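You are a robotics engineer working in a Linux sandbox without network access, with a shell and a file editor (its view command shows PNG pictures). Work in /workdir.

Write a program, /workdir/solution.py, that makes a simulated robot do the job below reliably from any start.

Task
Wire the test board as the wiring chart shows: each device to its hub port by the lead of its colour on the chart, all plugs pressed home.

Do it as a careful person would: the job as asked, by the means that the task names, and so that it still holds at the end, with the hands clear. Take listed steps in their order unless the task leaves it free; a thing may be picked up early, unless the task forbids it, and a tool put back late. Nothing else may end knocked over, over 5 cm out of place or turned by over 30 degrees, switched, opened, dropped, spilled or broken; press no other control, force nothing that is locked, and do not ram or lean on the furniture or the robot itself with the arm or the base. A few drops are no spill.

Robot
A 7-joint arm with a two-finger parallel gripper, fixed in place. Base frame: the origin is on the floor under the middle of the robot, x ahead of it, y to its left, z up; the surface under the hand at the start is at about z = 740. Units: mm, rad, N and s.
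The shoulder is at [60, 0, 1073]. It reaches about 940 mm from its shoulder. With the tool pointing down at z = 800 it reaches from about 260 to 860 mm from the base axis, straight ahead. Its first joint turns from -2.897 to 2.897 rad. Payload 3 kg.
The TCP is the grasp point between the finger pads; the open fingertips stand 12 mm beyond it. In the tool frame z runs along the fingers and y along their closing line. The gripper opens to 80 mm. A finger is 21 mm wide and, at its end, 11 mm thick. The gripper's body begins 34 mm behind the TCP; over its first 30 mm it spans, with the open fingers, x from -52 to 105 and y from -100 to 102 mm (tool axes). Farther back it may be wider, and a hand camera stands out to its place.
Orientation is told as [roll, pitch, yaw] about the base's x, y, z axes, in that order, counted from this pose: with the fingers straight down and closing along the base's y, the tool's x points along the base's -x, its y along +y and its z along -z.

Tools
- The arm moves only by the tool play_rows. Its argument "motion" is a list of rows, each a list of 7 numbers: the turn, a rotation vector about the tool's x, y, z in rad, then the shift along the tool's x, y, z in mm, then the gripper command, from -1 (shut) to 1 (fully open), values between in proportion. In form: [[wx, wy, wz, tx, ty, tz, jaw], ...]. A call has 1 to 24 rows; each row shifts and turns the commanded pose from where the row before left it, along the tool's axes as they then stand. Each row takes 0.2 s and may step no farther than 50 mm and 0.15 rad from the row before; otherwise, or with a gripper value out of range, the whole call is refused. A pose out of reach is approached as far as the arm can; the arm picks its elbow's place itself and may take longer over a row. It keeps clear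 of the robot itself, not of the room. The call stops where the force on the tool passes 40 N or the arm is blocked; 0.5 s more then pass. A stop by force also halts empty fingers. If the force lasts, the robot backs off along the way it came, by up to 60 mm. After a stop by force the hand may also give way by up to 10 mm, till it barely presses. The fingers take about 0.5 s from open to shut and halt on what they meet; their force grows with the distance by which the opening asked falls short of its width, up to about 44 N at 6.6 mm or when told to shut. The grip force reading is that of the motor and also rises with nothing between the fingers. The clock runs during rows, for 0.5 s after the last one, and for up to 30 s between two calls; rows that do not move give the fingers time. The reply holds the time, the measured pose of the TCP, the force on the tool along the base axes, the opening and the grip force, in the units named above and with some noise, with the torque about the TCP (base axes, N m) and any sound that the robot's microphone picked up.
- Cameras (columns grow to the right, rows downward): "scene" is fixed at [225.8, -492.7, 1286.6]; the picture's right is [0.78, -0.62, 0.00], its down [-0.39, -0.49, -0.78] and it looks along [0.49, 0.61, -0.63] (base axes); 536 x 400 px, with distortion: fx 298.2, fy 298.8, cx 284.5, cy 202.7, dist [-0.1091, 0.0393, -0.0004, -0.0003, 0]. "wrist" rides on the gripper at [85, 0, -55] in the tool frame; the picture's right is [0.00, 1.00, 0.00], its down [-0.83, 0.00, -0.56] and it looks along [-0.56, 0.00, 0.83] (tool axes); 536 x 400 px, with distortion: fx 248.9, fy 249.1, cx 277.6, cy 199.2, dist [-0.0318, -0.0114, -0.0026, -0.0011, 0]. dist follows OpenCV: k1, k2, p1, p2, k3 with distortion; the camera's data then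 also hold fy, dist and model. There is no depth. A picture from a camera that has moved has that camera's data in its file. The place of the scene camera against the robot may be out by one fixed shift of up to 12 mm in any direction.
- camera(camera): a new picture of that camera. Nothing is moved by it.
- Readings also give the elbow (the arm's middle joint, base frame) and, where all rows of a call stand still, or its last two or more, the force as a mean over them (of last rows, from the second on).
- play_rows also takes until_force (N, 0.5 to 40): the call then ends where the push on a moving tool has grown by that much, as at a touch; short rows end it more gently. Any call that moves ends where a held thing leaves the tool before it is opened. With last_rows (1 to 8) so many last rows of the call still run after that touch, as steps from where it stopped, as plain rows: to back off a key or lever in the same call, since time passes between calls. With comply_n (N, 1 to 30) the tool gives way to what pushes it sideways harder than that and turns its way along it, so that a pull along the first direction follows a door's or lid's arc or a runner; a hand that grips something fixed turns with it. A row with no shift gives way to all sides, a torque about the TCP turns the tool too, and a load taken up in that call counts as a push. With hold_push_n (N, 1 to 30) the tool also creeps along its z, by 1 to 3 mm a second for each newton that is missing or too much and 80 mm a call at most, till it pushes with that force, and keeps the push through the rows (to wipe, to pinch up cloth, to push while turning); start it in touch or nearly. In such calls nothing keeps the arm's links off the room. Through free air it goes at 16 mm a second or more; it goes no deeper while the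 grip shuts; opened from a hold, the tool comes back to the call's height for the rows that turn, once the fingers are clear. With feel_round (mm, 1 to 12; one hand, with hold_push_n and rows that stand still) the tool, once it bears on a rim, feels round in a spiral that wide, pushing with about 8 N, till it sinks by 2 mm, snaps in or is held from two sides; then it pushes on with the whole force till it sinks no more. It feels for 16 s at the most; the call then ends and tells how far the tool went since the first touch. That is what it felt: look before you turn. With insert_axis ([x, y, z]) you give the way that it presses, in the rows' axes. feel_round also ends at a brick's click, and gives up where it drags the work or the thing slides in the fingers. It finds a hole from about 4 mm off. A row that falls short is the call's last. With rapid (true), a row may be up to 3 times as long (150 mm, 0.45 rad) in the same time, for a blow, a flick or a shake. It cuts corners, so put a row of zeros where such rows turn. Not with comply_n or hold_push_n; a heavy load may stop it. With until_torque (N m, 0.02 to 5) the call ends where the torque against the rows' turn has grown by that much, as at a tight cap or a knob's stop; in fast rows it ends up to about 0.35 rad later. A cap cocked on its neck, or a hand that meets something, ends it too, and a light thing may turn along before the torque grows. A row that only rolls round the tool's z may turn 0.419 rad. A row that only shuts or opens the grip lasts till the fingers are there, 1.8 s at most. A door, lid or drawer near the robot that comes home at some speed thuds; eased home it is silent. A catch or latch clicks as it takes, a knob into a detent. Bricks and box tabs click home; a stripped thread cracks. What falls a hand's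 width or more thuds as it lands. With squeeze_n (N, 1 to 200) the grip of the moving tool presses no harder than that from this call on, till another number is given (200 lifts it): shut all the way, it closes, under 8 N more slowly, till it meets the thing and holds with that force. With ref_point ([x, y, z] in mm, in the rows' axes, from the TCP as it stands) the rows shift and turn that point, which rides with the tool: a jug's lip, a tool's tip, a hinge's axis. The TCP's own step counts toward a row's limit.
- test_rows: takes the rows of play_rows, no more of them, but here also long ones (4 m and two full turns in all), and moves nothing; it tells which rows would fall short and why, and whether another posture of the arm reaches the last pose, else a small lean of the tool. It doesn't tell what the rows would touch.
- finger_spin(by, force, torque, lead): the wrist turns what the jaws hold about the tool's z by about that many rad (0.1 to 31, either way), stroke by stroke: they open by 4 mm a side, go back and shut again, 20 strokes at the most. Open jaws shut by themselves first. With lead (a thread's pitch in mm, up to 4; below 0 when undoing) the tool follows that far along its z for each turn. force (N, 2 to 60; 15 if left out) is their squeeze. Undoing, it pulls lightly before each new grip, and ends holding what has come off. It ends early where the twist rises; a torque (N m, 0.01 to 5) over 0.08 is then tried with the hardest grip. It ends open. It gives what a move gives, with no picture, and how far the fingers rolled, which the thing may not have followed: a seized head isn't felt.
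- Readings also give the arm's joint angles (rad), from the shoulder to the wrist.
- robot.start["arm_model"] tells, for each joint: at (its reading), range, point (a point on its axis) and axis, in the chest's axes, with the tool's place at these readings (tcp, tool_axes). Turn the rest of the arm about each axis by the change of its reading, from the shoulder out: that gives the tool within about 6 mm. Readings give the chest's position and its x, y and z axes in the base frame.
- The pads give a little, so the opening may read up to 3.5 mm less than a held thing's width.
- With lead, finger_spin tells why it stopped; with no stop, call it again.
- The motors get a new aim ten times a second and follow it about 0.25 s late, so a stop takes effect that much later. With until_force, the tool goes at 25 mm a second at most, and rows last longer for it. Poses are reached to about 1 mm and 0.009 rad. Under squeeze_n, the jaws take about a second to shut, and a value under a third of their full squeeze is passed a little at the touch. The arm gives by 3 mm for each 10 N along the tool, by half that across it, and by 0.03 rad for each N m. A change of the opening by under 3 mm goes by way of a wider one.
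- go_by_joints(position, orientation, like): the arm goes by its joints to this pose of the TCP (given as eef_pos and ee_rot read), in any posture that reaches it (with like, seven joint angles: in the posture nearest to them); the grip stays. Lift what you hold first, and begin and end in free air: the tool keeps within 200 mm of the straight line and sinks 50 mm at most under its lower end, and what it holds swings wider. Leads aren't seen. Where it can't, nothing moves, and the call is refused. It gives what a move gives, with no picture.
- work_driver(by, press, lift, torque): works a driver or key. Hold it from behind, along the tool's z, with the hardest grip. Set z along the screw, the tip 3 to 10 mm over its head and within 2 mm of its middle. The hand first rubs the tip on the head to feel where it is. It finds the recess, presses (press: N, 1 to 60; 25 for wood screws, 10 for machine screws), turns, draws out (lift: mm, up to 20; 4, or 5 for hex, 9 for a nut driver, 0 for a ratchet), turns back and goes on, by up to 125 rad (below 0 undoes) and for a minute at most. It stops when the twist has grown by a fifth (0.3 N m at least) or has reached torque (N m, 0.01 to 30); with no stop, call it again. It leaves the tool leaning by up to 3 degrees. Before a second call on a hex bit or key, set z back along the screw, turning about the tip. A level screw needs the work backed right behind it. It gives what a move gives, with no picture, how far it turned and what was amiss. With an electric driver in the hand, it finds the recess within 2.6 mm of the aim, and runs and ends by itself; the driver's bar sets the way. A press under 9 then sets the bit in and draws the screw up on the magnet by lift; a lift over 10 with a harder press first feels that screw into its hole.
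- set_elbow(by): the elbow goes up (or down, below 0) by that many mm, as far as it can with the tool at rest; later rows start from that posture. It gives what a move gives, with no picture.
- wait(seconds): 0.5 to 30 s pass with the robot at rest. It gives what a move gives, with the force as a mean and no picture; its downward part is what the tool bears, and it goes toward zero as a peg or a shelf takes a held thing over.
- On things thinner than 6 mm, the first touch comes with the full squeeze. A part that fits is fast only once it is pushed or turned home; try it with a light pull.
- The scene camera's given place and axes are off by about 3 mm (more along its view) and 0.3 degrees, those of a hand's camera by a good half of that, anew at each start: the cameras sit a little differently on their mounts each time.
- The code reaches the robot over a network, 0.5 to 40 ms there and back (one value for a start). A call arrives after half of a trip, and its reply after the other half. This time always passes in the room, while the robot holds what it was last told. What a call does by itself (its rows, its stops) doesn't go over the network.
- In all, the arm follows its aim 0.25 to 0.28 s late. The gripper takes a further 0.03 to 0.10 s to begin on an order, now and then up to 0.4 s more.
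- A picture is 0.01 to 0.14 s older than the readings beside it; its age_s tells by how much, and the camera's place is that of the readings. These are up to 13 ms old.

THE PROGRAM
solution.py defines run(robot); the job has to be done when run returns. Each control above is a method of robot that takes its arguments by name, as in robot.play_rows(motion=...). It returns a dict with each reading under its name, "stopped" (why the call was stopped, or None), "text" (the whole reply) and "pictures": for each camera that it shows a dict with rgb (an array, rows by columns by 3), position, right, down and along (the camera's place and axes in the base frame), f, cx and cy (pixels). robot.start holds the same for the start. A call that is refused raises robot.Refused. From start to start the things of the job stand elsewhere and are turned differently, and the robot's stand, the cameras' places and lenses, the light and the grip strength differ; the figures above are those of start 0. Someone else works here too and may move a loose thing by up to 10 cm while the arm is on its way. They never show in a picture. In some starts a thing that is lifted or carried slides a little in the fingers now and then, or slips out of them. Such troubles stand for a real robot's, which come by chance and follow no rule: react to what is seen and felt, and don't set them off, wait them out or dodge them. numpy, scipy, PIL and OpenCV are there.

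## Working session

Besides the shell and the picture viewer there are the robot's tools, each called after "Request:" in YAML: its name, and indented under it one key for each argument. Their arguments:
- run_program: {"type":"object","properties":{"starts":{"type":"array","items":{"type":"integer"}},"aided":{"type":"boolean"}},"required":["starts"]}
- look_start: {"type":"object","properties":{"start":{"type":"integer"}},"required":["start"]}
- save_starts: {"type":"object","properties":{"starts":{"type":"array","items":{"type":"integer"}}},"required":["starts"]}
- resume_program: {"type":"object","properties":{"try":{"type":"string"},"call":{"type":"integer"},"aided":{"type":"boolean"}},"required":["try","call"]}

Start 0 reads:
clock: 0.0
eef_pos: [418.5, 372.1, 1005.3]
ee_rot: [0.0, 0.0, 0.0]
ft_force: [0.2, -1.0, -0.3]
torque: [-0.01, -0.03, 0.02]
opening: 80.0
gripper_force: 0.0
joint angles: [0.803, -0.014, 0.002, 2.265, 0.0, 0.888, 0.805]
elbow: [112.6, 55.6, 1389.2]
chest position: [-0.0, 0.1, 1072.9]
chest axes: [[1.0, 0.0, 0.0], [0.0, 1.0, 0.0], [0.0, 0.0, 1.0]]
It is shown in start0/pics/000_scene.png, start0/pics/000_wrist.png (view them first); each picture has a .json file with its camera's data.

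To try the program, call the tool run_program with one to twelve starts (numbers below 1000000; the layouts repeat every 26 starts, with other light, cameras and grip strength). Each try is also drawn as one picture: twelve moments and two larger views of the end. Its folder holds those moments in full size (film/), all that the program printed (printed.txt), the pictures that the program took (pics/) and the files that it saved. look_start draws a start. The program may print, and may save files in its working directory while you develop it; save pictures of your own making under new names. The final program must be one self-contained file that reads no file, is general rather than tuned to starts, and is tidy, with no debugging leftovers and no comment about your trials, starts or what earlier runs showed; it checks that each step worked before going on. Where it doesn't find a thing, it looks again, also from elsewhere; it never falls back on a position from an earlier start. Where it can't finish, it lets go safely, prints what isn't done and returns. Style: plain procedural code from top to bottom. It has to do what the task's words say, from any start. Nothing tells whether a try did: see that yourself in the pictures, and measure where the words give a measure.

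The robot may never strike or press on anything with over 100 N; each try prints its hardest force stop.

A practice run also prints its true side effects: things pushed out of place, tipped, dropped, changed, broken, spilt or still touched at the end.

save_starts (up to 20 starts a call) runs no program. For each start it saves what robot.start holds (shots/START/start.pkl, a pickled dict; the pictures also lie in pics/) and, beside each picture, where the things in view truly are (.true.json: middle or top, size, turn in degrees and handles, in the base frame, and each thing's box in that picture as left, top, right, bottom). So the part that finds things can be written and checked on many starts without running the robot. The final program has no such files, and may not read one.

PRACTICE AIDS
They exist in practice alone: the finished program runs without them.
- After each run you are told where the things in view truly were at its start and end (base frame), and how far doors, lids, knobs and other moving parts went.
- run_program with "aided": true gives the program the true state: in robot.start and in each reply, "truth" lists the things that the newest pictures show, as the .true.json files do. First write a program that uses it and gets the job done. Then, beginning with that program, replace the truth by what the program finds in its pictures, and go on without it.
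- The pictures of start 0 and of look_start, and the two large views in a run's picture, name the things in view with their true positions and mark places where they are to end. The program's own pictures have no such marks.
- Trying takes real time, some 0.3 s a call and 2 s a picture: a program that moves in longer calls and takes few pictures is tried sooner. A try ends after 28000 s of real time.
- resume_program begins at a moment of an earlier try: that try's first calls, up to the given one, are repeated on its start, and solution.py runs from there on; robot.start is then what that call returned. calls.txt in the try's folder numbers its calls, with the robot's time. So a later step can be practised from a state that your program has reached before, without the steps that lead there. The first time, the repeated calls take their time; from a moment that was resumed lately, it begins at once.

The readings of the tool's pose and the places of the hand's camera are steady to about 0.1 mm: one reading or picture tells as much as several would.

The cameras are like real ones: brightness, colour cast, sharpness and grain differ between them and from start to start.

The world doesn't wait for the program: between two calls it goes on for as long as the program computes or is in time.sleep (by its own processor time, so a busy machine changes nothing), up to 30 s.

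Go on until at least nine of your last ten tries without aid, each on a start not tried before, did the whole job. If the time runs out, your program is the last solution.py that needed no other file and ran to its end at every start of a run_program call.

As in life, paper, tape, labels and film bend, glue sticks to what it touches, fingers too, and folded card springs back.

```bash
cd /workdir && ls -laR . | head -50 && cat start0/pics/*.json && nproc && python3 -c "import cv2, scipy, numpy; print(cv2.__version__, scipy.__version__, numpy.__version__)"
```

```text
.:
total 16
drwxr-xr-x  4 agent agent 4096 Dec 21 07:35 .
drwxr-xr-x 22 root  root  4096 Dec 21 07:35 ..
drwxr-xr-x  2 agent agent 4096 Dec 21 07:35 pics
drwxr-xr-x  3 agent agent 4096 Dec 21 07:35 start0

./pics:
total 8
drwxr-xr-x 2 agent agent 4096 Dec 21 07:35 .
drwxr-xr-x 4 agent agent 4096 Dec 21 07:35 ..

./start0:
total 12
drwxr-xr-x 3 agent agent 4096 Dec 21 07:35 .
drwxr-xr-x 4 agent agent 4096 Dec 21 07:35 ..
drwxr-xr-x 2 agent agent 4096 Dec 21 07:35 pics

./start0/pics:
total 616
drwxr-xr-x 2 agent agent   4096 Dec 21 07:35 .
drwxr-xr-x 3 agent agent   4096 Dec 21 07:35 ..
-rw-r--r-- 1 agent agent    276 Jan  1  1970 000_scene.json
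-rw-r--r-- 1 agent agent 308096 Jan  1  1970 000_scene.png
-rw-r--r-- 1 agent agent    275 Jan  1  1970 000_wrist.json
-rw-r--r-- 1 agent agent 301762 Jan  1  1970 000_wrist.png
{"position": [225.8, -492.7, 1286.6], "right": [0.7825, -0.6226, 0.0], "down": [-0.3901, -0.4903, -0.7794], "along": [0.4852, 0.6099, -0.6266], "f": 298.2, "cx": 284.5, "cy": 202.7, "fy": 298.8, "dist": [-0.1091, 0.0393, -0.0004, -0.0003, 0], "model": "radial", "age_s": 0.11}{"position": [333.4, 371.8, 1060.1], "right": [-0.0004, 1.0, -0.0001], "down": [0.8265, 0.0004, 0.5629], "along": [0.5629, 0.0001, -0.8265], "f": 248.9, "cx": 277.6, "cy": 199.2, "fy": 249.1, "dist": [-0.0318, -0.0114, -0.0026, -0.0011, 0], "model": "radial", "age_s": 0.085}2
4.12.0 1.16.1 2.3.5
```

View /workdir/start0/pics/000_scene.png

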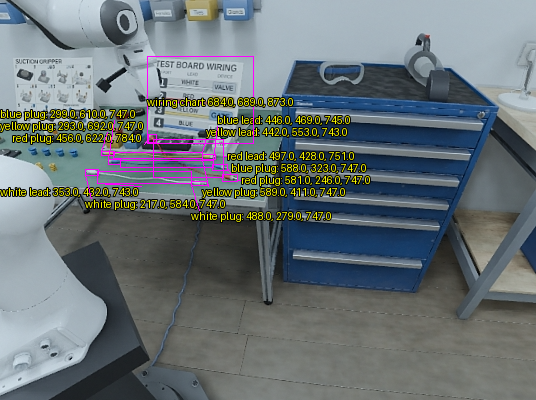

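View /workdir/start0/pics/000_wrist.png

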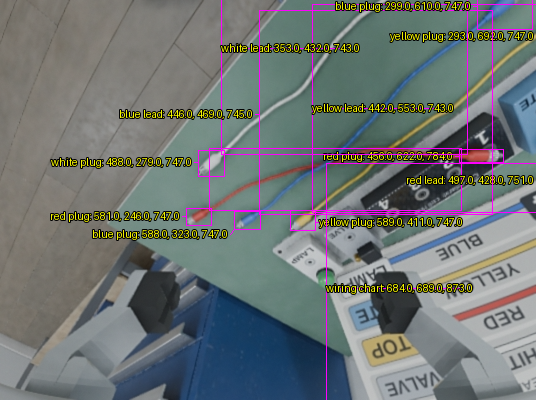

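Request:
save_starts:
  starts: [0,1,2,3,4,5,6,7,8,9,10,11,12]

```text
shots/0: start.pkl, pics/000_scene.true.json, pics/000_wrist.true.json
shots/1: start.pkl, pics/000_scene.true.json, pics/000_wrist.true.json
shots/2: start.pkl, pics/000_scene.true.json, pics/000_wrist.true.json
shots/3: start.pkl, pics/000_scene.true.json, pics/000_wrist.true.json
shots/4: start.pkl, pics/000_scene.true.json, pics/000_wrist.true.json
shots/5: start.pkl, pics/000_scene.true.json, pics/000_wrist.true.json
shots/6: start.pkl, pics/000_scene.true.json, pics/000_wrist.true.json
shots/7: start.pkl, pics/000_scene.true.json, pics/000_wrist.true.json
shots/8: start.pkl, pics/000_scene.true.json, pics/000_wrist.true.json
shots/9: start.pkl, pics/000_scene.true.json, pics/000_wrist.true.json
shots/10: start.pkl, pics/000_scene.true.json, pics/000_wrist.true.json
shots/11: start.pkl, pics/000_scene.true.json, pics/000_wrist.true.json
shots/12: start.pkl, pics/000_scene.true.json, pics/000_wrist.true.json
```

Request:
save_starts:
  starts: [13,14,15,16,17,18]

```text
shots/13: start.pkl, pics/000_scene.true.json, pics/000_wrist.true.json
shots/14: start.pkl, pics/000_scene.true.json, pics/000_wrist.true.json
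shots/15: start.pkl, pics/000_scene.true.json, pics/000_wrist.true.json
shots/16: start.pkl, pics/000_scene.true.json, pics/000_wrist.true.json
shots/17: start.pkl, pics/000_scene.true.json, pics/000_wrist.true.json
shots/18: start.pkl, pics/000_scene.true.json, pics/000_wrist.true.json
```

```bash
cd /workdir && ls -R shots/0 && cat shots/0/pics/*.true.json && python3 -c "
import pickle
d=pickle.load(open('shots/0/start.pkl','rb'))
for k,v in d.items():
    if k!='pictures': print(k, v)
for k,v in d['pictures'].items():
    print(k,{a:(b if a!='rgb' else b.shape) for a,b in v.items()})
"
```

```text
shots/0:
pics
start.pkl

shots/0/pics:
000_scene.json
000_scene.png
000_scene.true.json
000_wrist.json
000_wrist.png
000_wrist.true.json
{"time_s": 0.0, "things": [{"name": "red lead", "centre": [497.0, 428.0, 751.0], "corners": [[458.0, 598.0, 782.0], [567.0, 265.0, 747.0], [567.0, 265.0, 747.0], [458.0, 598.0, 782.0]], "top_z": 782.0, "box": [153, 139, 223, 177]}, {"name": "red plug", "centre": [456.0, 622.0, 784.0], "size": [15.0, 15.0, 52.0], "yaw": 17.0, "tilt": 95, "foot_top_z": [772.0, 796.0], "box": [148, 134, 156, 142]}, {"name": "red plug", "centre": [581.0, 246.0, 747.0], "size": [15.0, 15.0, 52.0], "yaw": 34.0, "tilt": 90, "foot_top_z": [737.0, 757.0], "box": [222, 174, 237, 181]}, {"name": "yellow lead", "centre": [442.0, 553.0, 743.0], "corners": [[311.0, 676.0, 747.0], [311.0, 676.0, 747.0], [572.0, 428.0, 747.0], [572.0, 428.0, 747.0]], "top_z": 747.0, "box": [113, 152, 202, 158]}, {"name": "yellow plug", "centre": [293.0, 692.0, 747.0], "size": [15.0, 15.0, 52.0], "yaw": 48.0, "tilt": 90, "foot_top_z": [737.0, 757.0], "box": [101, 151, 114, 155]}, {"name": "yellow plug", "centre": [589.0, 411.0, 747.0], "size": [15.0, 15.0, 52.0], "yaw": 46.0, "tilt": 90,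 "foot_top_z": [737.0, 757.0], "box": [202, 154, 215, 159]}, {"name": "white lead", "centre": [353.0, 432.0, 743.0], "corners": [[233.0, 566.0, 747.0], [472.0, 297.0, 747.0], [472.0, 297.0, 747.0], [233.0, 566.0, 747.0]], "top_z": 747.0, "box": [97, 171, 191, 183]}, {"name": "white plug", "centre": [217.0, 584.0, 747.0], "size": [15.0, 15.0, 52.0], "yaw": 42.0, "tilt": 90, "foot_top_z": [737.0, 757.0], "box": [85, 169, 98, 175]}, {"name": "white plug", "centre": [488.0, 279.0, 747.0], "size": [15.0, 15.0, 52.0], "yaw": 42.0, "tilt": 90, "foot_top_z": [737.0, 757.0], "box": [191, 181, 207, 185]}, {"name": "blue lead", "centre": [446.0, 469.0, 745.0], "corners": [[316.0, 593.0, 747.0], [316.0, 593.0, 747.0], [573.0, 342.0, 747.0], [573.0, 342.0, 747.0]], "top_z": 747.0, "box": [120, 160, 213, 167]}, {"name": "blue plug", "centre": [299.0, 610.0, 747.0], "size": [15.0, 15.0, 52.0], "yaw": 45.0, "tilt": 90, "foot_top_z": [737.0, 757.0], "box": [108, 159, 120, 164]}, {"name": "blue plug", "centre": [588.0, 323.0, 747.0], "size": [15.0, 15.0, 52.0], "yaw": 38.0, "tilt": 90, "foot_top_z": [737.0, 757.0], "box": [212, 164, 227, 170]}, {"name": "wiring chart", "centre": [684.0, 689.0, 873.0], "size": [420.0, 193.0, 265.0], "yaw": -55.0, "tilt": 0, "foot_top_z": [740.0, 1005.0], "box": [147, 56, 253, 143]}]}{"time_s": 0.0, "things": [{"name": "red lead", "centre": [497.0, 428.0, 751.0], "corners": [[458.0, 598.0, 782.0], [567.0, 265.0, 747.0], [567.0, 265.0, 747.0], [458.0, 598.0, 782.0]], "top_z": 782.0, "box": [209, 148, 461, 210]}, {"name": "red plug", "centre": [456.0, 622.0, 784.0], "size": [15.0, 15.0, 52.0], "yaw": 17.0, "tilt": 95, "foot_top_z": [772.0, 796.0], "box": [459, 149, 503, 162]}, {"name": "red plug", "centre": [581.0, 246.0, 747.0], "size": [15.0, 15.0, 52.0], "yaw":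 34.0, "tilt": 90, "foot_top_z": [737.0, 757.0], "box": [186, 208, 211, 225]}, {"name": "yellow lead", "centre": [442.0, 553.0, 743.0], "corners": [[311.0, 676.0, 747.0], [311.0, 676.0, 747.0], [572.0, 428.0, 747.0], [572.0, 428.0, 747.0]], "top_z": 747.0, "box": [312, 4, 564, 212]}, {"name": "yellow plug", "centre": [293.0, 692.0, 747.0], "size": [15.0, 15.0, 52.0], "yaw": 48.0, "tilt": 90, "foot_top_z": [737.0, 757.0], "box": [537, -15, 581, 39]}, {"name": "yellow plug", "centre": [589.0, 411.0, 747.0], "size": [15.0, 15.0, 52.0], "yaw": 46.0, "tilt": 90, "foot_top_z": [737.0, 757.0], "box": [290, 210, 315, 230]}, {"name": "white lead", "centre": [353.0, 432.0, 743.0], "corners": [[233.0, 566.0, 747.0], [472.0, 297.0, 747.0], [472.0, 297.0, 747.0], [233.0, 566.0, 747.0]], "top_z": 747.0, "box": [221, -62, 467, 154]}, {"name": "white plug", "centre": [217.0, 584.0, 747.0], "size": [15.0, 15.0, 52.0], "yaw": 42.0, "tilt": 90, "foot_top_z": [737.0, 757.0]}, {"name": "white plug", "centre": [488.0, 279.0, 747.0], "size": [15.0, 15.0, 52.0], "yaw": 42.0, "tilt": 90, "foot_top_z": [737.0, 757.0], "box": [198, 150, 224, 176]}, {"name": "blue lead", "centre": [446.0, 469.0, 745.0], "corners": [[316.0, 593.0, 747.0], [316.0, 593.0, 747.0], [573.0, 342.0, 747.0], [573.0, 342.0, 747.0]], "top_z": 747.0, "box": [259, 10, 492, 214]}, {"name": "blue plug", "centre": [299.0, 610.0, 747.0], "size": [15.0, 15.0, 52.0], "yaw": 45.0, "tilt": 90, "foot_top_z": [737.0, 757.0], "box": [477, -23, 532, 29]}, {"name": "blue plug", "centre": [588.0, 323.0, 747.0], "size": [15.0, 15.0, 52.0], "yaw": 38.0, "tilt": 90, "foot_top_z": [737.0, 757.0], "box": [234, 211, 260, 229]}, {"name": "wiring chart", "centre": [684.0, 689.0, 873.0], "size": [420.0, 193.0, 265.0], "yaw": -55.0, "tilt": 0, "foot_top_z":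 [740.0, 1005.0], "box": [326, 163, 600, 411]}]}stopped None
text clock: 0.0
eef_pos: [418.5, 372.1, 1005.3]
ee_rot: [0.0, 0.0, 0.0]
ft_force: [0.2, -1.0, -0.3]
torque: [-0.01, -0.03, 0.02]
opening: 80.0
gripper_force: 0.0
joint angles: [0.803, -0.014, 0.002, 2.265, 0.0, 0.888, 0.805]
elbow: [112.6, 55.6, 1389.2]
chest position: [-0.0, 0.1, 1072.9]
chest axes: [[1.0, 0.0, 0.0], [0.0, 1.0, 0.0], [0.0, 0.0, 1.0]]
clock 0.0
eef_pos [418.5, 372.1, 1005.3]
ee_rot [0.0, 0.0, 0.0]
ft_force [0.2, -1.0, -0.3]
torque [-0.01, -0.03, 0.02]
opening 80.0
gripper_force 0.0
joint angles [0.803, -0.014, 0.002, 2.265, 0.0, 0.888, 0.805]
elbow [112.6, 55.6, 1389.2]
chest position [-0.0, 0.1, 1072.9]
chest axes [[1.0, 0.0, 0.0], [0.0, 1.0, 0.0], [0.0, 0.0, 1.0]]
arm_model {'at': [0.80215, -0.01326, 0.00175, 2.26561, 0.0, 0.88925, 0.8039], 'range': [[-2.86234, 2.86234], [-1.72788, 1.72788], [-2.86234, 2.86234], [0.10472, 3.03687], [-2.86234, 2.86234], [-0.57596, 3.12414], [-3.64774, 2.07694]], 'point': [[60.0, 0.0, 0.0], [60.0, 0.0, 0.0], [57.1, -3.0, 316.0], [114.3, 56.4, 317.1], [357.3, 308.5, 139.2], [357.3, 308.5, 139.2], [418.4, 371.9, 32.3]], 'axis': [[0.0, 0.0, 1.0], [-0.7189, 0.6952, 0.0], [-0.0093, -0.0096, 0.9999], [-0.72, 0.6939, 0.0], [0.5389, 0.5592, -0.63], [-0.7201, 0.6939, -0.0001], [0.0001, 0.0001, -1.0]], 'slides': [False, False, False, False, False, False, False], 'tcp': [418.4, 371.9, -67.7], 'tool_axes': [[-1.0, -0.0001, -0.0001], [-0.0001, 1.0, 0.0001], [0.0001, 0.0001, -1.0]]}
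scene {'position': array([ 225.8, -492.7, 1286.6]), 'right': array([ 0.7825, -0.6226,  0.    ]), 'down': array([-0.3901, -0.4903, -0.7794]), 'along': array([ 0.4852,  0.6099, -0.6266]), 'f': 298.2, 'cx': 284.5, 'cy': 202.7, 'fy': 298.8, 'dist': array([-0.1091,  0.0393, -0.0004, -0.0003,  0.    ]), 'model': 'radial', 'age_s': 0.11, 'rgb': (400, 536, 3)}
wrist {'position': array([ 333.4,  371.8, 1060.1]), 'right': array([-4.e-04,  1.e+00, -1.e-04]), 'down': array([8.265e-01, 4.000e-04, 5.629e-01]), 'along': array([ 5.629e-01,  1.000e-04, -8.265e-01]), 'f': 248.9, 'cx': 277.6, 'cy': 199.2, 'fy': 249.1, 'dist': array([-0.0318, -0.0114, -0.0026, -0.0011,  0.    ]), 'model': 'radial', 'age_s': 0.085, 'rgb': (400, 536, 3)}
```

```bash
cd /workdir && mkdir -p v && cat > montage.py <<'E'
import pickle,cv2,numpy as np,sys
def load(s): return pickle.load(open(f'shots/{s}/start.pkl','rb'))
for g,ss in enumerate([range(0,6),range(6,12),range(12,18)]):
  for cam in ['wrist','scene']:
    ims=[]
    for s in ss:
        im=load(s)['pictures'][cam]['rgb'][:,:,::-1].copy()
        cv2.putText(im,str(s),(5,20),0,0.7,(0,0,255),2)
        ims.append(im)
    m=np.vstack([np.hstack(ims[:3]),np.hstack(ims[3:])])
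    cv2.imwrite(f'v/m_{cam}_{g}.png',m)
for s in range(19):
    d=load(s); print(s,d['eef_pos'],d['ee_rot'],d['joint angles'],d['chest position'],d['pictures']['scene']['position'],d['pictures']['wrist']['f'])
E
python3 montage.py
```

```text
0 [418.5, 372.1, 1005.3] [0.0, 0.0, 0.0] [0.803, -0.014, 0.002, 2.265, 0.0, 0.888, 0.805] [-0.0, 0.1, 1072.9] [ 225.8 -492.7 1286.6] 248.9
1 [481.8, 52.9, 1074.9] [0.0, 0.0, 0.0] [0.108, -0.372, 0.016, 2.454, 0.007, 1.061, 0.119] [0.0, 0.2, 1072.9] [ 219.7 -489.7 1287.9] 248.9
2 [541.4, 65.2, 1044.3] [0.0, 0.0, 0.0] [0.131, -0.152, 0.003, 2.318, 0.0, 0.977, 0.134] [-0.2, 0.2, 1073.1] [  57.7  502.4 1285.3] 248.9
3 [474.7, 256.4, 1033.5] [0.0, 0.0, 0.0] [0.553, -0.134, 0.002, 2.327, 0.0, 0.949, 0.553] [0.0, 0.1, 1073.0] [  56.9  650.3 1444.4] 248.9
4 [414.4, 372.7, 1099.5] [0.0, 0.0, 0.0] [0.801, -0.12, 0.01, 2.135, 0.002, 1.127, 0.81] [-0.0, 0.1, 1073.3] [  52.6  644.4 1443.9] 248.9
5 [489.0, 80.5, 1050.2] [0.0, 0.0, 0.0] [0.178, -0.311, 0.007, 2.463, 0.003, 0.99, 0.183] [-0.0, -0.1, 1073.1] [  59.1  501.3 1286.3] 248.9
6 [359.8, 428.7, 1018.2] [0.0, 0.0, 0.0] [0.956, -0.012, 0.005, 2.227, 0.0, 0.927, 0.96] [-0.1, -0.1, 1073.2] [ 405.9 -491.1 1448.6] 248.9
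7 [451.5, 310.0, 1076.2] [0.0, 0.0, 0.0] [0.67, -0.147, 0.0, 2.224, 0.0, 1.065, 0.67] [0.2, -0.1, 1072.9] [ 225.4  499.7 1443.4] 248.9
8 [2.8, 501.5, 1072.7] [0.002, 0.002, 0.002] [0.962, -0.168, 0.696, 2.211, 0.124, 1.061, 1.59] [0.1, -0.1, 1073.0] [ 396.7  646.1 1443.3] 248.9
9 [191.8, 427.4, 1071.0] [0.0, 0.0, 0.0] [1.271, -0.3, 0.002, 2.396, 0.0, 1.045, 1.271] [-0.1, -0.0, 1073.0] [ 219.9 -488.2 1291.9] 248.9
10 [396.6, 116.6, 1030.1] [0.0, 0.0, 0.0] [0.321, -0.552, 0.012, 2.721, 0.007, 0.972, 0.328] [-0.1, -0.2, 1073.1] [ 225.8  645.2 1284.7] 248.9
11 [374.1, 309.4, 1049.9] [0.0, 0.0, 0.0] [0.923, -0.3, -0.14, 2.45, -0.049, 0.99, 0.817] [-0.1, -0.1, 1072.9] [ 403.7 -639.7 1289.2] 248.9
12 [-45.7, 416.3, 1089.8] [0.0, 0.0, 0.0] [1.264, -0.429, 0.506, 2.409, 0.225, 1.124, 1.634] [-0.0, 0.2, 1072.9] [  47.2  645.9 1443.2] 248.9
13 [410.1, 258.9, 1034.5] [0.0, 0.0, 0.0] [0.637, -0.291, 0.0, 2.489, 0.0, 0.946, 0.637] [-0.1, -0.0, 1073.2] [  57.   649.3 1444.5] 248.9
14 [456.2, 51.3, 1063.5] [0.0, 0.0, 0.0] [0.126, -0.445, 0.002, 2.546, 0.002, 1.04, 0.127] [0.0, -0.0, 1073.0] [  46.4 -491.4 1446.7] 248.9
15 [459.6, 154.8, 1011.6] [0.0, 0.0, 0.0] [0.354, -0.279, 0.016, 2.541, 0.005, 0.881, 0.365] [-0.1, -0.0, 1072.9] [  58.6  648.7 1285.9] 248.9
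16 [137.7, 351.5, 1037.2] [0.0, 0.0, 0.0] [1.325, -0.548, 0.028, 2.7, 0.017, 0.991, 1.339] [0.1, 0.1, 1073.1] [ 403.5 -639.  1450.9] 248.9
17 [396.9, 104.7, 1071.6] [0.0, 0.0, 0.0] [0.422, -0.62, -0.112, 2.655, -0.072, 1.103, 0.363] [0.1, -0.1, 1072.9] [ 401.6  643.9 1443.8] 248.9
18 [430.3, 224.1, 992.2] [0.0, 0.0, 0.0] [0.532, -0.234, 0.012, 2.552, 0.003, 0.824, 0.541] [-0.1, -0.1, 1072.8] [  54.8  643.2 1285.5] 248.9
```

View /workdir/v/m_wrist_0.png

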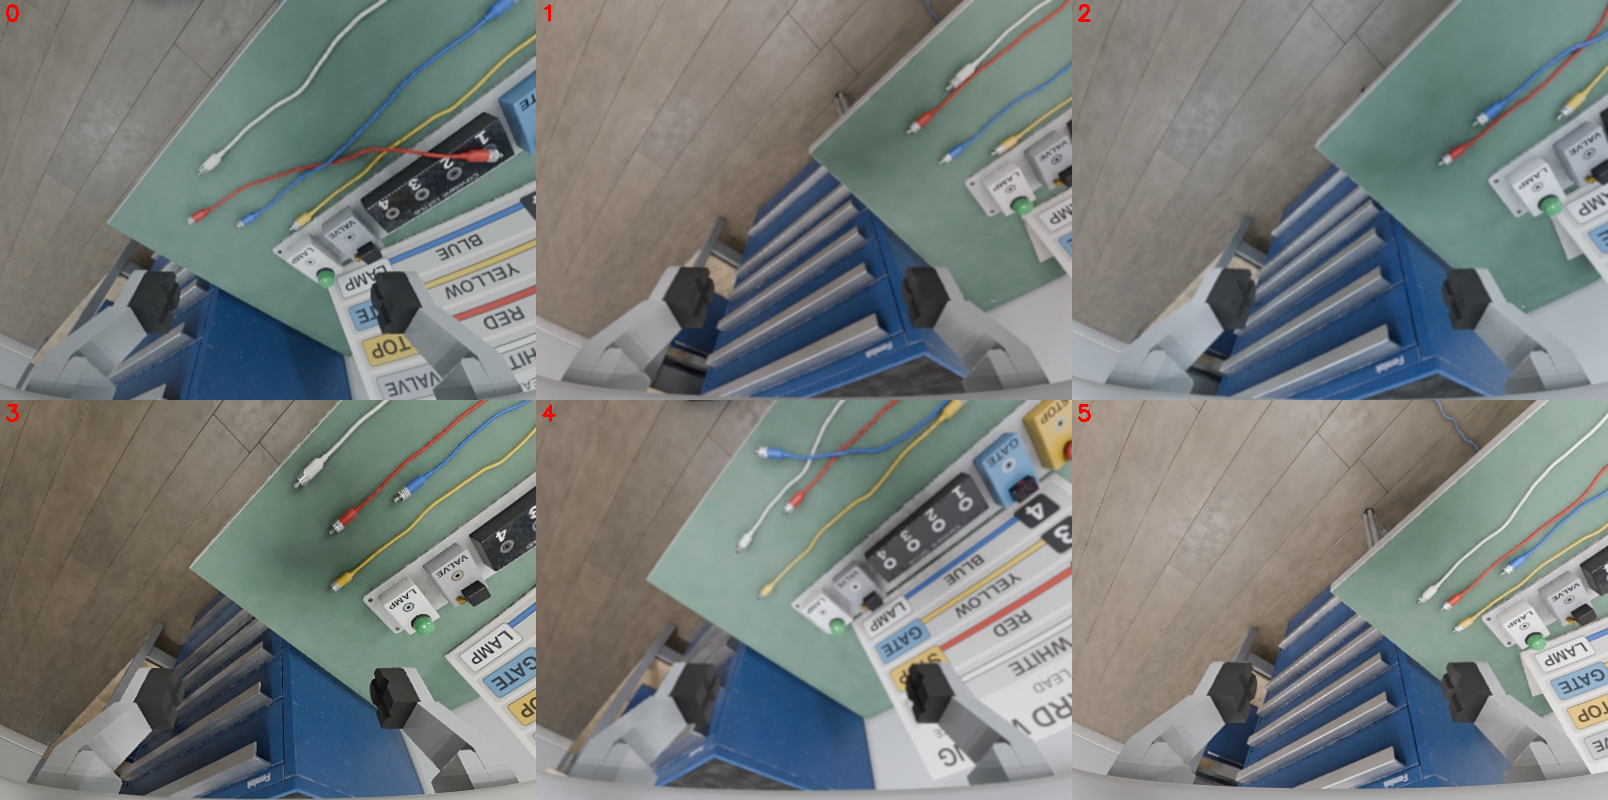

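View /workdir/v/m_scene_0.png

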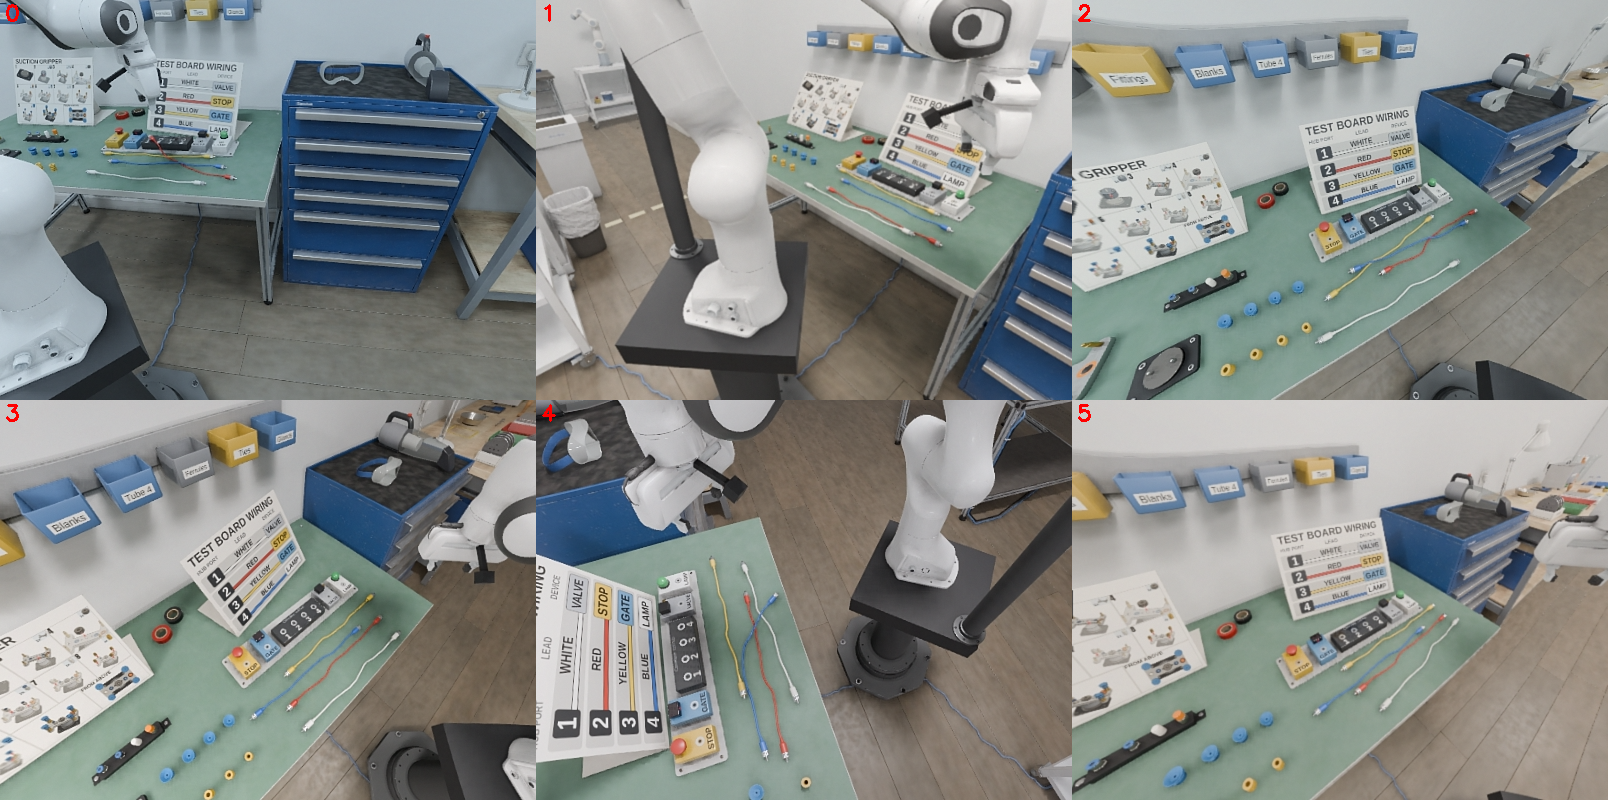

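View /workdir/v/m_scene_1.png

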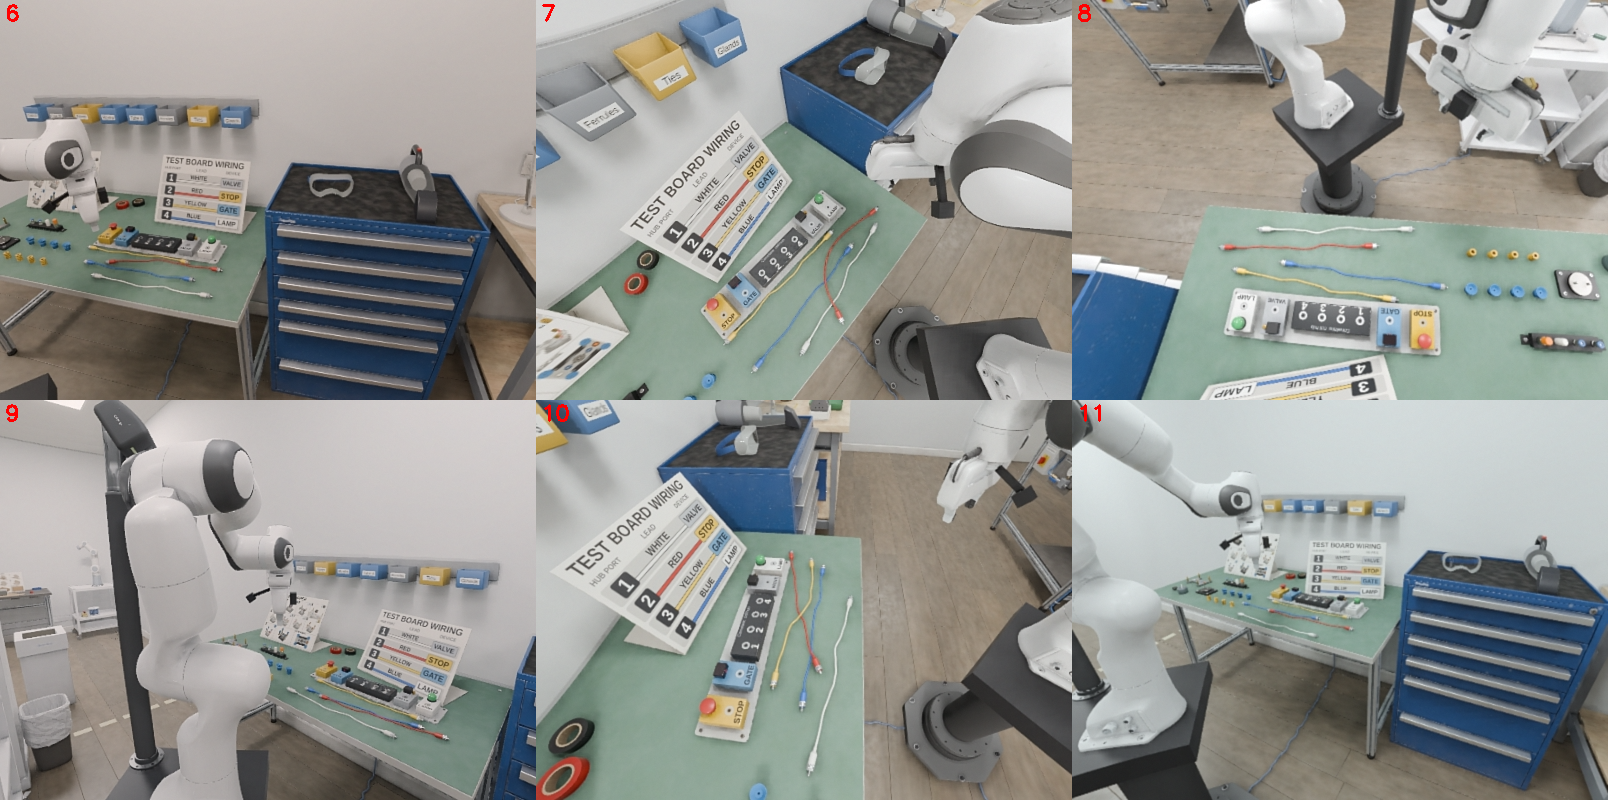

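View /workdir/v/m_scene_2.png

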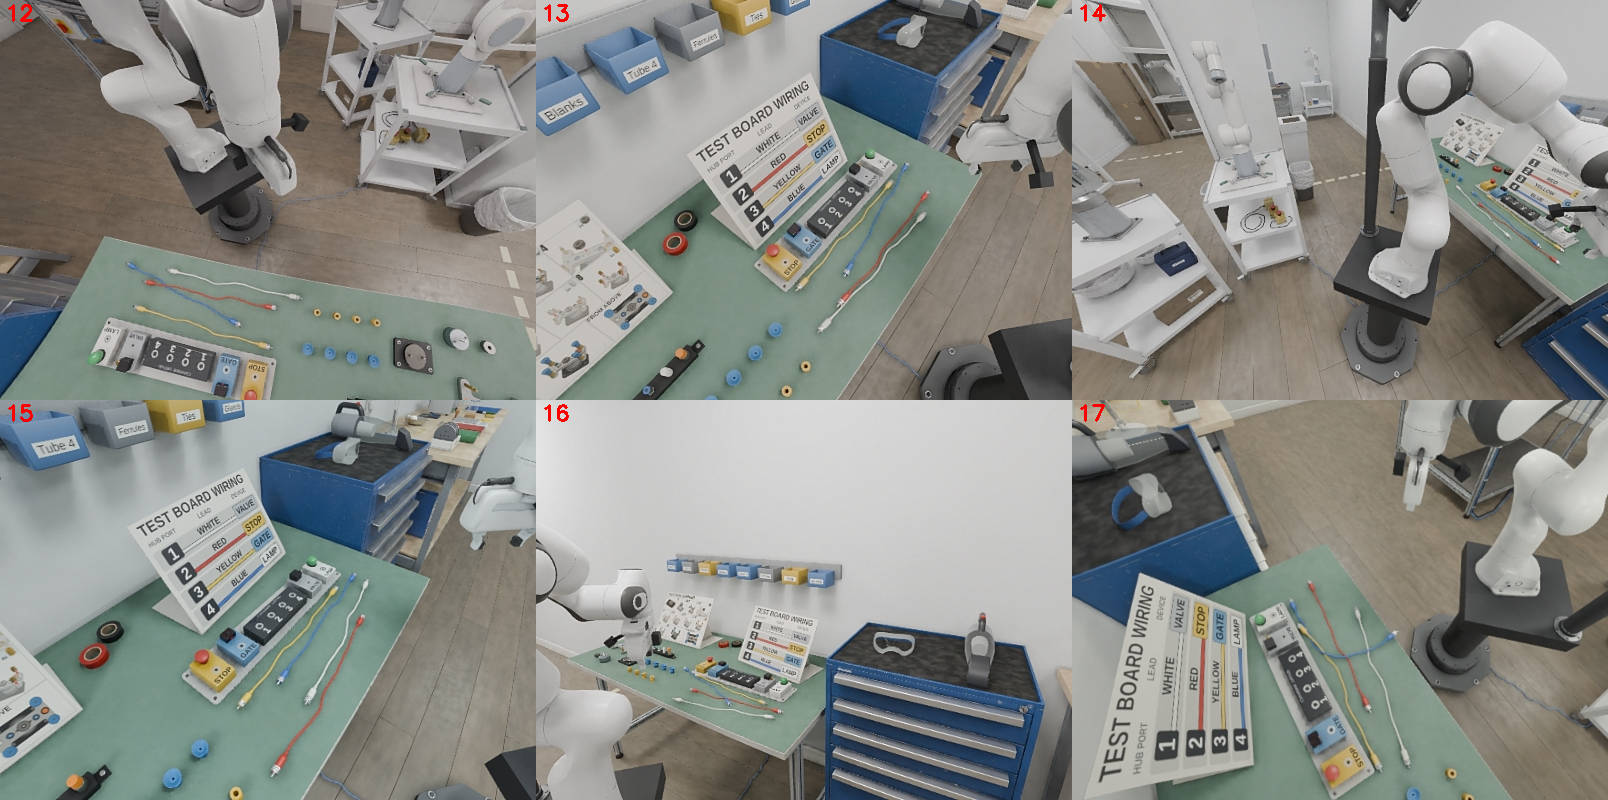

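View /workdir/v/m_wrist_1.png

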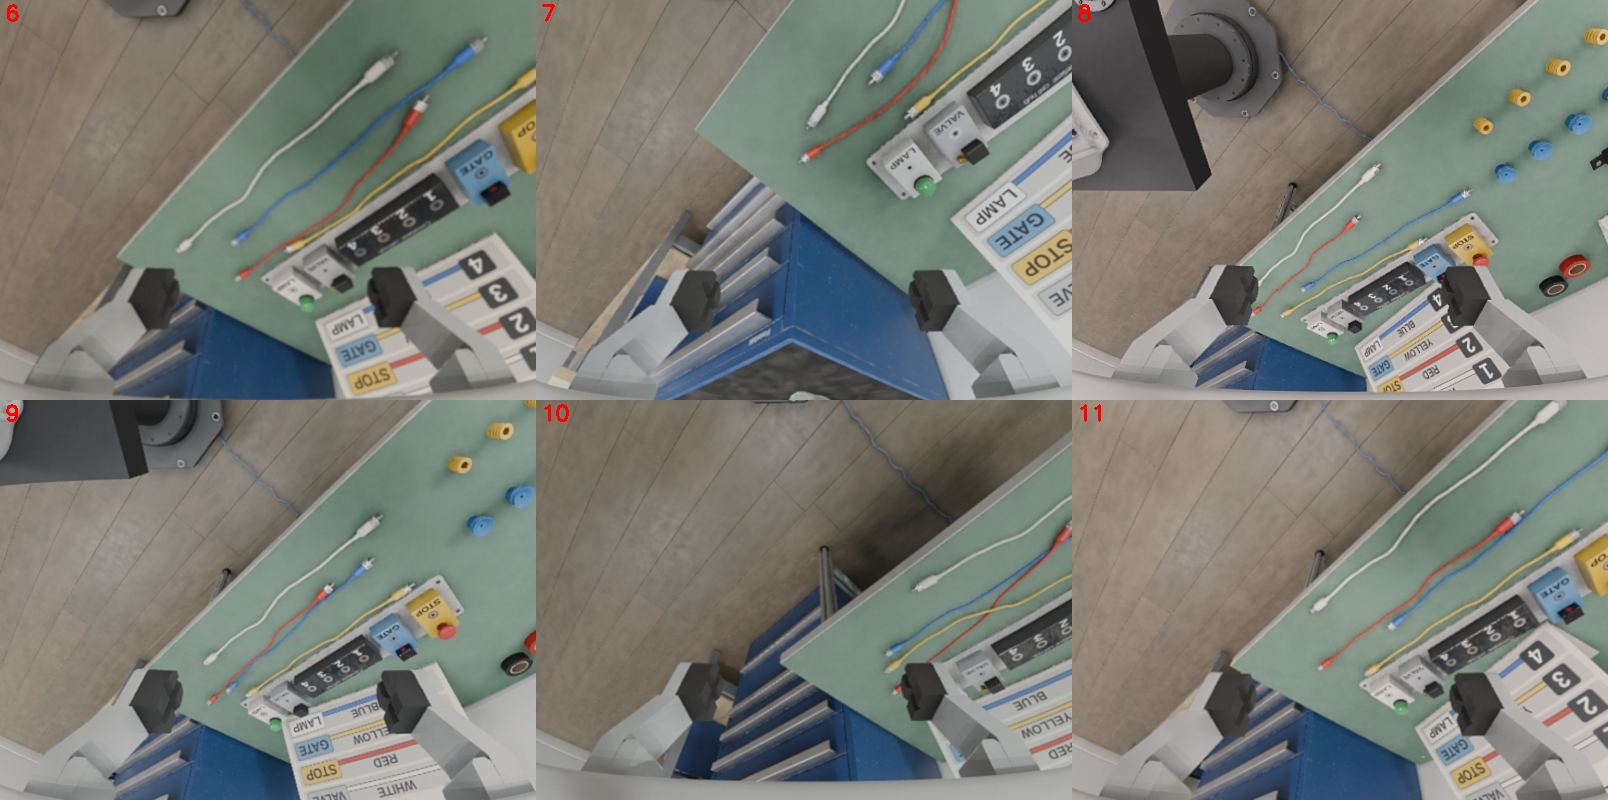

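```bash
cd /workdir && python3 -c "
import json,numpy as np
for s in range(19):
    T={}
    for c in ['scene','wrist']:
        for t in json.load(open(f'shots/{s}/pics/000_{c}.true.json'))['things']:
            T[(t['name'],tuple(t['centre']))]=t
    print('---',s)
    out=[]
    for k,t in sorted(T.items()):
        if 'lead' in k[0]: continue
        out.append('%s%s y%d t%d'%(k[0].replace(' plug','').replace('wiring ',''),[int(v) for v in k[1]],t['yaw'],t['tilt']))
    print('; '.join(out))
"
```

```text
--- 0
blue[299, 610, 747] y45 t90; blue[588, 323, 747] y38 t90; red[456, 622, 784] y17 t95; red[581, 246, 747] y34 t90; white[217, 584, 747] y42 t90; white[488, 279, 747] y42 t90; chart[684, 689, 873] y-55 t0; yellow[293, 692, 747] y48 t90; yellow[589, 411, 747] y46 t90
--- 1
blue[277, 573, 747] y45 t90; blue[566, 287, 747] y45 t90; red[224, 507, 747] y45 t90; red[514, 220, 747] y45 t90; white[144, 537, 747] y48 t90; white[447, 265, 747] y48 t90; yellow[268, 667, 747] y44 t90; yellow[550, 373, 747] y44 t90
--- 2
blue[287, 570, 748] y37 t88; blue[551, 260, 747] y43 t90; red[308, 486, 747] y45 t90; red[613, 223, 747] y42 t90; white[101, 587, 747] y44 t90; white[385, 294, 747] y44 t90; yellow[199, 608, 747] y56 t90; yellow[536, 378, 747] y56 t90
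--- 3
blue[176, 732, 747] y42 t90; blue[449, 429, 747] y42 t90; red[204, 637, 747] y45 t90; red[492, 348, 747] y45 t90; white[152, 593, 747] y43 t90; white[432, 297, 747] y43 t90; yellow[301, 647, 747] y45 t90; yellow[588, 358, 747] y45 t90
--- 4
blue[183, 654, 747] y47 t90; blue[356, 313, 747] y-10 t88; red[142, 637, 747] y44 t90; red[424, 343, 747] y44 t90; white[179, 518, 747] y50 t90; white[490, 254, 747] y50 t90; chart[589, 669, 873] y-45 t0; yellow[296, 563, 747] y46 t90; yellow[590, 280, 747] y46 t90
--- 5
blue[273, 613, 747] y49 t90; blue[582, 348, 747] y49 t90; red[342, 522, 747] y50 t90; red[655, 262, 747] y50 t90; white[309, 454, 747] y54 t90; white[640, 216, 747] y54 t90; yellow[406, 571, 747] y48 t90; yellow[708, 297, 747] y48 t90
--- 6
blue[292, 655, 747] y45 t90; blue[580, 367, 747] y45 t90; red[363, 612, 747] y70 t90; red[679, 364, 747] y43 t90; white[311, 552, 747] y45 t90; white[599, 264, 747] y45 t90; yellow[311, 752, 747] y45 t90; yellow[599, 466, 747] y34 t90
--- 7
blue[110, 680, 747] y48 t90; blue[411, 406, 747] y48 t90; red[218, 453, 747] y112 t89; red[537, 305, 747] y-144 t90; white[145, 554, 747] y54 t90; white[475, 314, 747] y54 t90; yellow[178, 760, 747] y44 t90; yellow[461, 467, 747] y44 t90
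--- 8
blue[171, 706, 747] y41 t90; blue[438, 398, 747] y41 t90; buffer sleeve[-49, 792, 752] y45 t0; buffer sleeve[-7, 750, 752] y45 t0; buffer sleeve[35, 707, 752] y45 t0; red[233, 507, 747] y51 t90; red[548, 248, 747] y50 t90; suction cup[116, 768, 753] y45 t0; white[122, 537, 747] y50 t90; white[433, 273, 747] y50 t90; yellow[290, 644, 747] y40 t90; yellow[552, 331, 747] y40 t90
--- 9
blue[302, 568, 747] y51 t90; blue[622, 316, 747] y55 t90; buffer sleeve[99, 714, 752] y45 t0; buffer sleeve[142, 672, 752] y45 t0; red[349, 509, 747] y53 t90; red[672, 260, 747] y53 t90; suction cup[222, 733, 753] y45 t0; white[231, 564, 747] y46 t90; white[522, 279, 747] y46 t90; yellow[349, 649, 747] y45 t90; yellow[640, 363, 747] y45 t90
--- 10
blue[380, 568, 747] y45 t90; blue[662, 274, 747] y44 t90; red[424, 492, 747] y71 t89; red[787, 308, 747] y59 t90; white[274, 627, 747] y36 t90; white[513, 298, 747] y36 t90; yellow[458, 590, 747] y45 t90; yellow[711, 280, 747] y55 t90
--- 11
blue[277, 665, 747] y48 t90; blue[581, 394, 747] y48 t90; red[398, 536, 747] y47 t90; red[694, 256, 747] y47 t90; white[260, 547, 747] y44 t90; white[543, 254, 747] y44 t90; yellow[421, 639, 747] y46 t90; yellow[713, 354, 747] y46 t90
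--- 12
blue[220, 627, 747] y32 t90; blue[438, 283, 747] y32 t90; red[108, 650, 747] y47 t90; red[404, 370, 748] y43 t88; white[30, 667, 747] y45 t90; white[320, 381, 747] y45 t90; yellow[181, 728, 747] y43 t90; yellow[457, 429, 747] y43 t90
--- 13
blue[356, 547, 747] y54 t90; blue[685, 305, 747] y54 t90; red[280, 570, 747] y42 t90; red[564, 277, 747] y45 t90; white[225, 622, 747] y41 t90; white[490, 312, 747] y40 t90; yellow[330, 665, 747] y45 t90; yellow[617, 376, 747] y45 t90
--- 14
blue[574, 373, 747] y41 t90; red[334, 579, 747] y46 t90; red[627, 296, 747] y46 t90; white[454, 379, 747] y36 t90; yellow[666, 384, 747] y43 t90
--- 15
blue[395, 597, 747] y50 t90; blue[707, 335, 747] y50 t90; red[216, 631, 747] y48 t90; red[530, 371, 747] y50 t90; white[341, 547, 747] y51 t90; white[669, 306, 747] y56 t90; yellow[351, 684, 747] y48 t90; yellow[653, 410, 747] y48 t90
--- 16
blue[181, 845, 747] y31 t90; blue[376, 488, 747] y15 t89; red[232, 628, 747] y52 t90; red[554, 378, 747] y52 t90; white[172, 568, 747] y58 t90; white[516, 350, 747] y58 t90; yellow[244, 763, 747] y41 t90; yellow[508, 452, 747] y40 t90
--- 17
blue[374, 323, 747] y137 t88; blue[695, 293, 747] y43 t90; red[403, 527, 747] y39 t90; red[661, 211, 747] y39 t90; white[284, 626, 747] y30 t90; white[490, 274, 747] y30 t90; yellow[350, 651, 747] y42 t90; yellow[635, 365, 748] y55 t89
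--- 18
blue[357, 589, 747] y45 t90; blue[646, 302, 747] y45 t90; red[406, 513, 747] y65 t89; red[762, 314, 747] y60 t90; white[228, 616, 747] y46 t90; white[521, 332, 747] y46 t90; yellow[375, 662, 747] y48 t90; yellow[678, 389, 747] y48 t90
```

```bash
cd /workdir && cat > base.py <<'E'
import numpy as np, cv2, pickle
from scipy.spatial.transform import Rotation as Rot
R0=np.diag([-1.,1.,-1.])
def rot_of(r): return Rot.from_euler('xyz',r['ee_rot']).as_matrix()@R0
def rpy_of(R): return Rot.from_matrix(R@R0).as_euler('xyz').tolist()
def Rz(a): return Rot.from_euler('z',a).as_matrix()
def Ry(a): return Rot.from_euler('y',a).as_matrix()
def tool(yaw,lean):
    # lean>0: the camera side goes up
    return Rz(np.radians(yaw))@Ry(np.radians(lean))@R0
S={}
def note(r):
    S['r']=r; S['p']=np.array(r['eef_pos']); S['R']=rot_of(r); return r
def rows_to(p0,Ra,p1,Rb,jaw,step=45,turn=0.14):
    w=Rot.from_matrix(Ra.T@Rb).as_rotvec()
    n=int(max(1,np.ceil(np.linalg.norm(p1-p0)/step),np.ceil(np.linalg.norm(w)/turn)))
    rows=[];R=Ra
    for i in range(n):
        rows.append([*(w/n),*(R.T@(p1-p0)/n),jaw]); R=R@Rot.from_rotvec(w/n).as_matrix()
    return [[float(v) for v in r] for r in rows]
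def move(robot,p,R,jaw,step=45,turn=0.14,**kw):
    rows=rows_to(S['p'],S['R'],np.array(p,float),R,jaw,step,turn)
    for i in range(0,len(rows),24):
        r=note(robot.play_rows(motion=rows[i:i+24],**kw))
        if r['stopped']: break
    print('move',np.round(p,1),'->',r['eef_pos'],'rot err',np.round(Rot.from_matrix(S['R'].T@R).as_rotvec(),3),'q',r['joint angles'],'F',r['ft_force'],r['stopped'],list(r['pictures']),'t',r['clock'])
    return r
LOG=[]
def snap(robot,cam='wrist',tag=''):
    r=robot.camera(camera=cam)
    pic=r['pictures'][cam]
    LOG.append(dict(tag=tag,cam=cam,pic=pic,p=S['p'],R=S['R'],truth=r.get('truth'),opening=S['r']['opening']))
    pickle.dump(LOG,open('log.pkl','wb'))
    return pic
E
cat > e1.py <<'E'
def run(robot):
    note(robot.start)
    r=move(robot,[400,400,1050],tool(45,0),1)
    print(r['text']); print(r.keys())
    r=robot.camera(camera='wrist'); print(r['text'], r.keys())
    snap(robot)
    move(robot,[400,400,1050],tool(45,25),1); snap(robot)
    move(robot,[400,400,1050],tool(135,0),1); snap(robot); snap(robot,'scene')
    move(robot,[400,400,1050],tool(225,0),1); snap(robot); snap(robot,'scene')
    move(robot,[400,400,1000],tool(225,34),1); snap(robot); snap(robot,'scene')
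    move(robot,[470,470,900],tool(225,34),1); snap(robot); snap(robot,'scene')
    for u in (-170,-80,0,80,170):
        move(robot,[470+u*.707,470-u*.707,830],tool(225,50),1); snap(robot)
    snap(robot,'scene')
    move(robot,[400,400,950],tool(225,80),1); snap(robot); snap(robot,'scene')
E
cat base.py e1.py > solution.py
```

```text
(no output)
```

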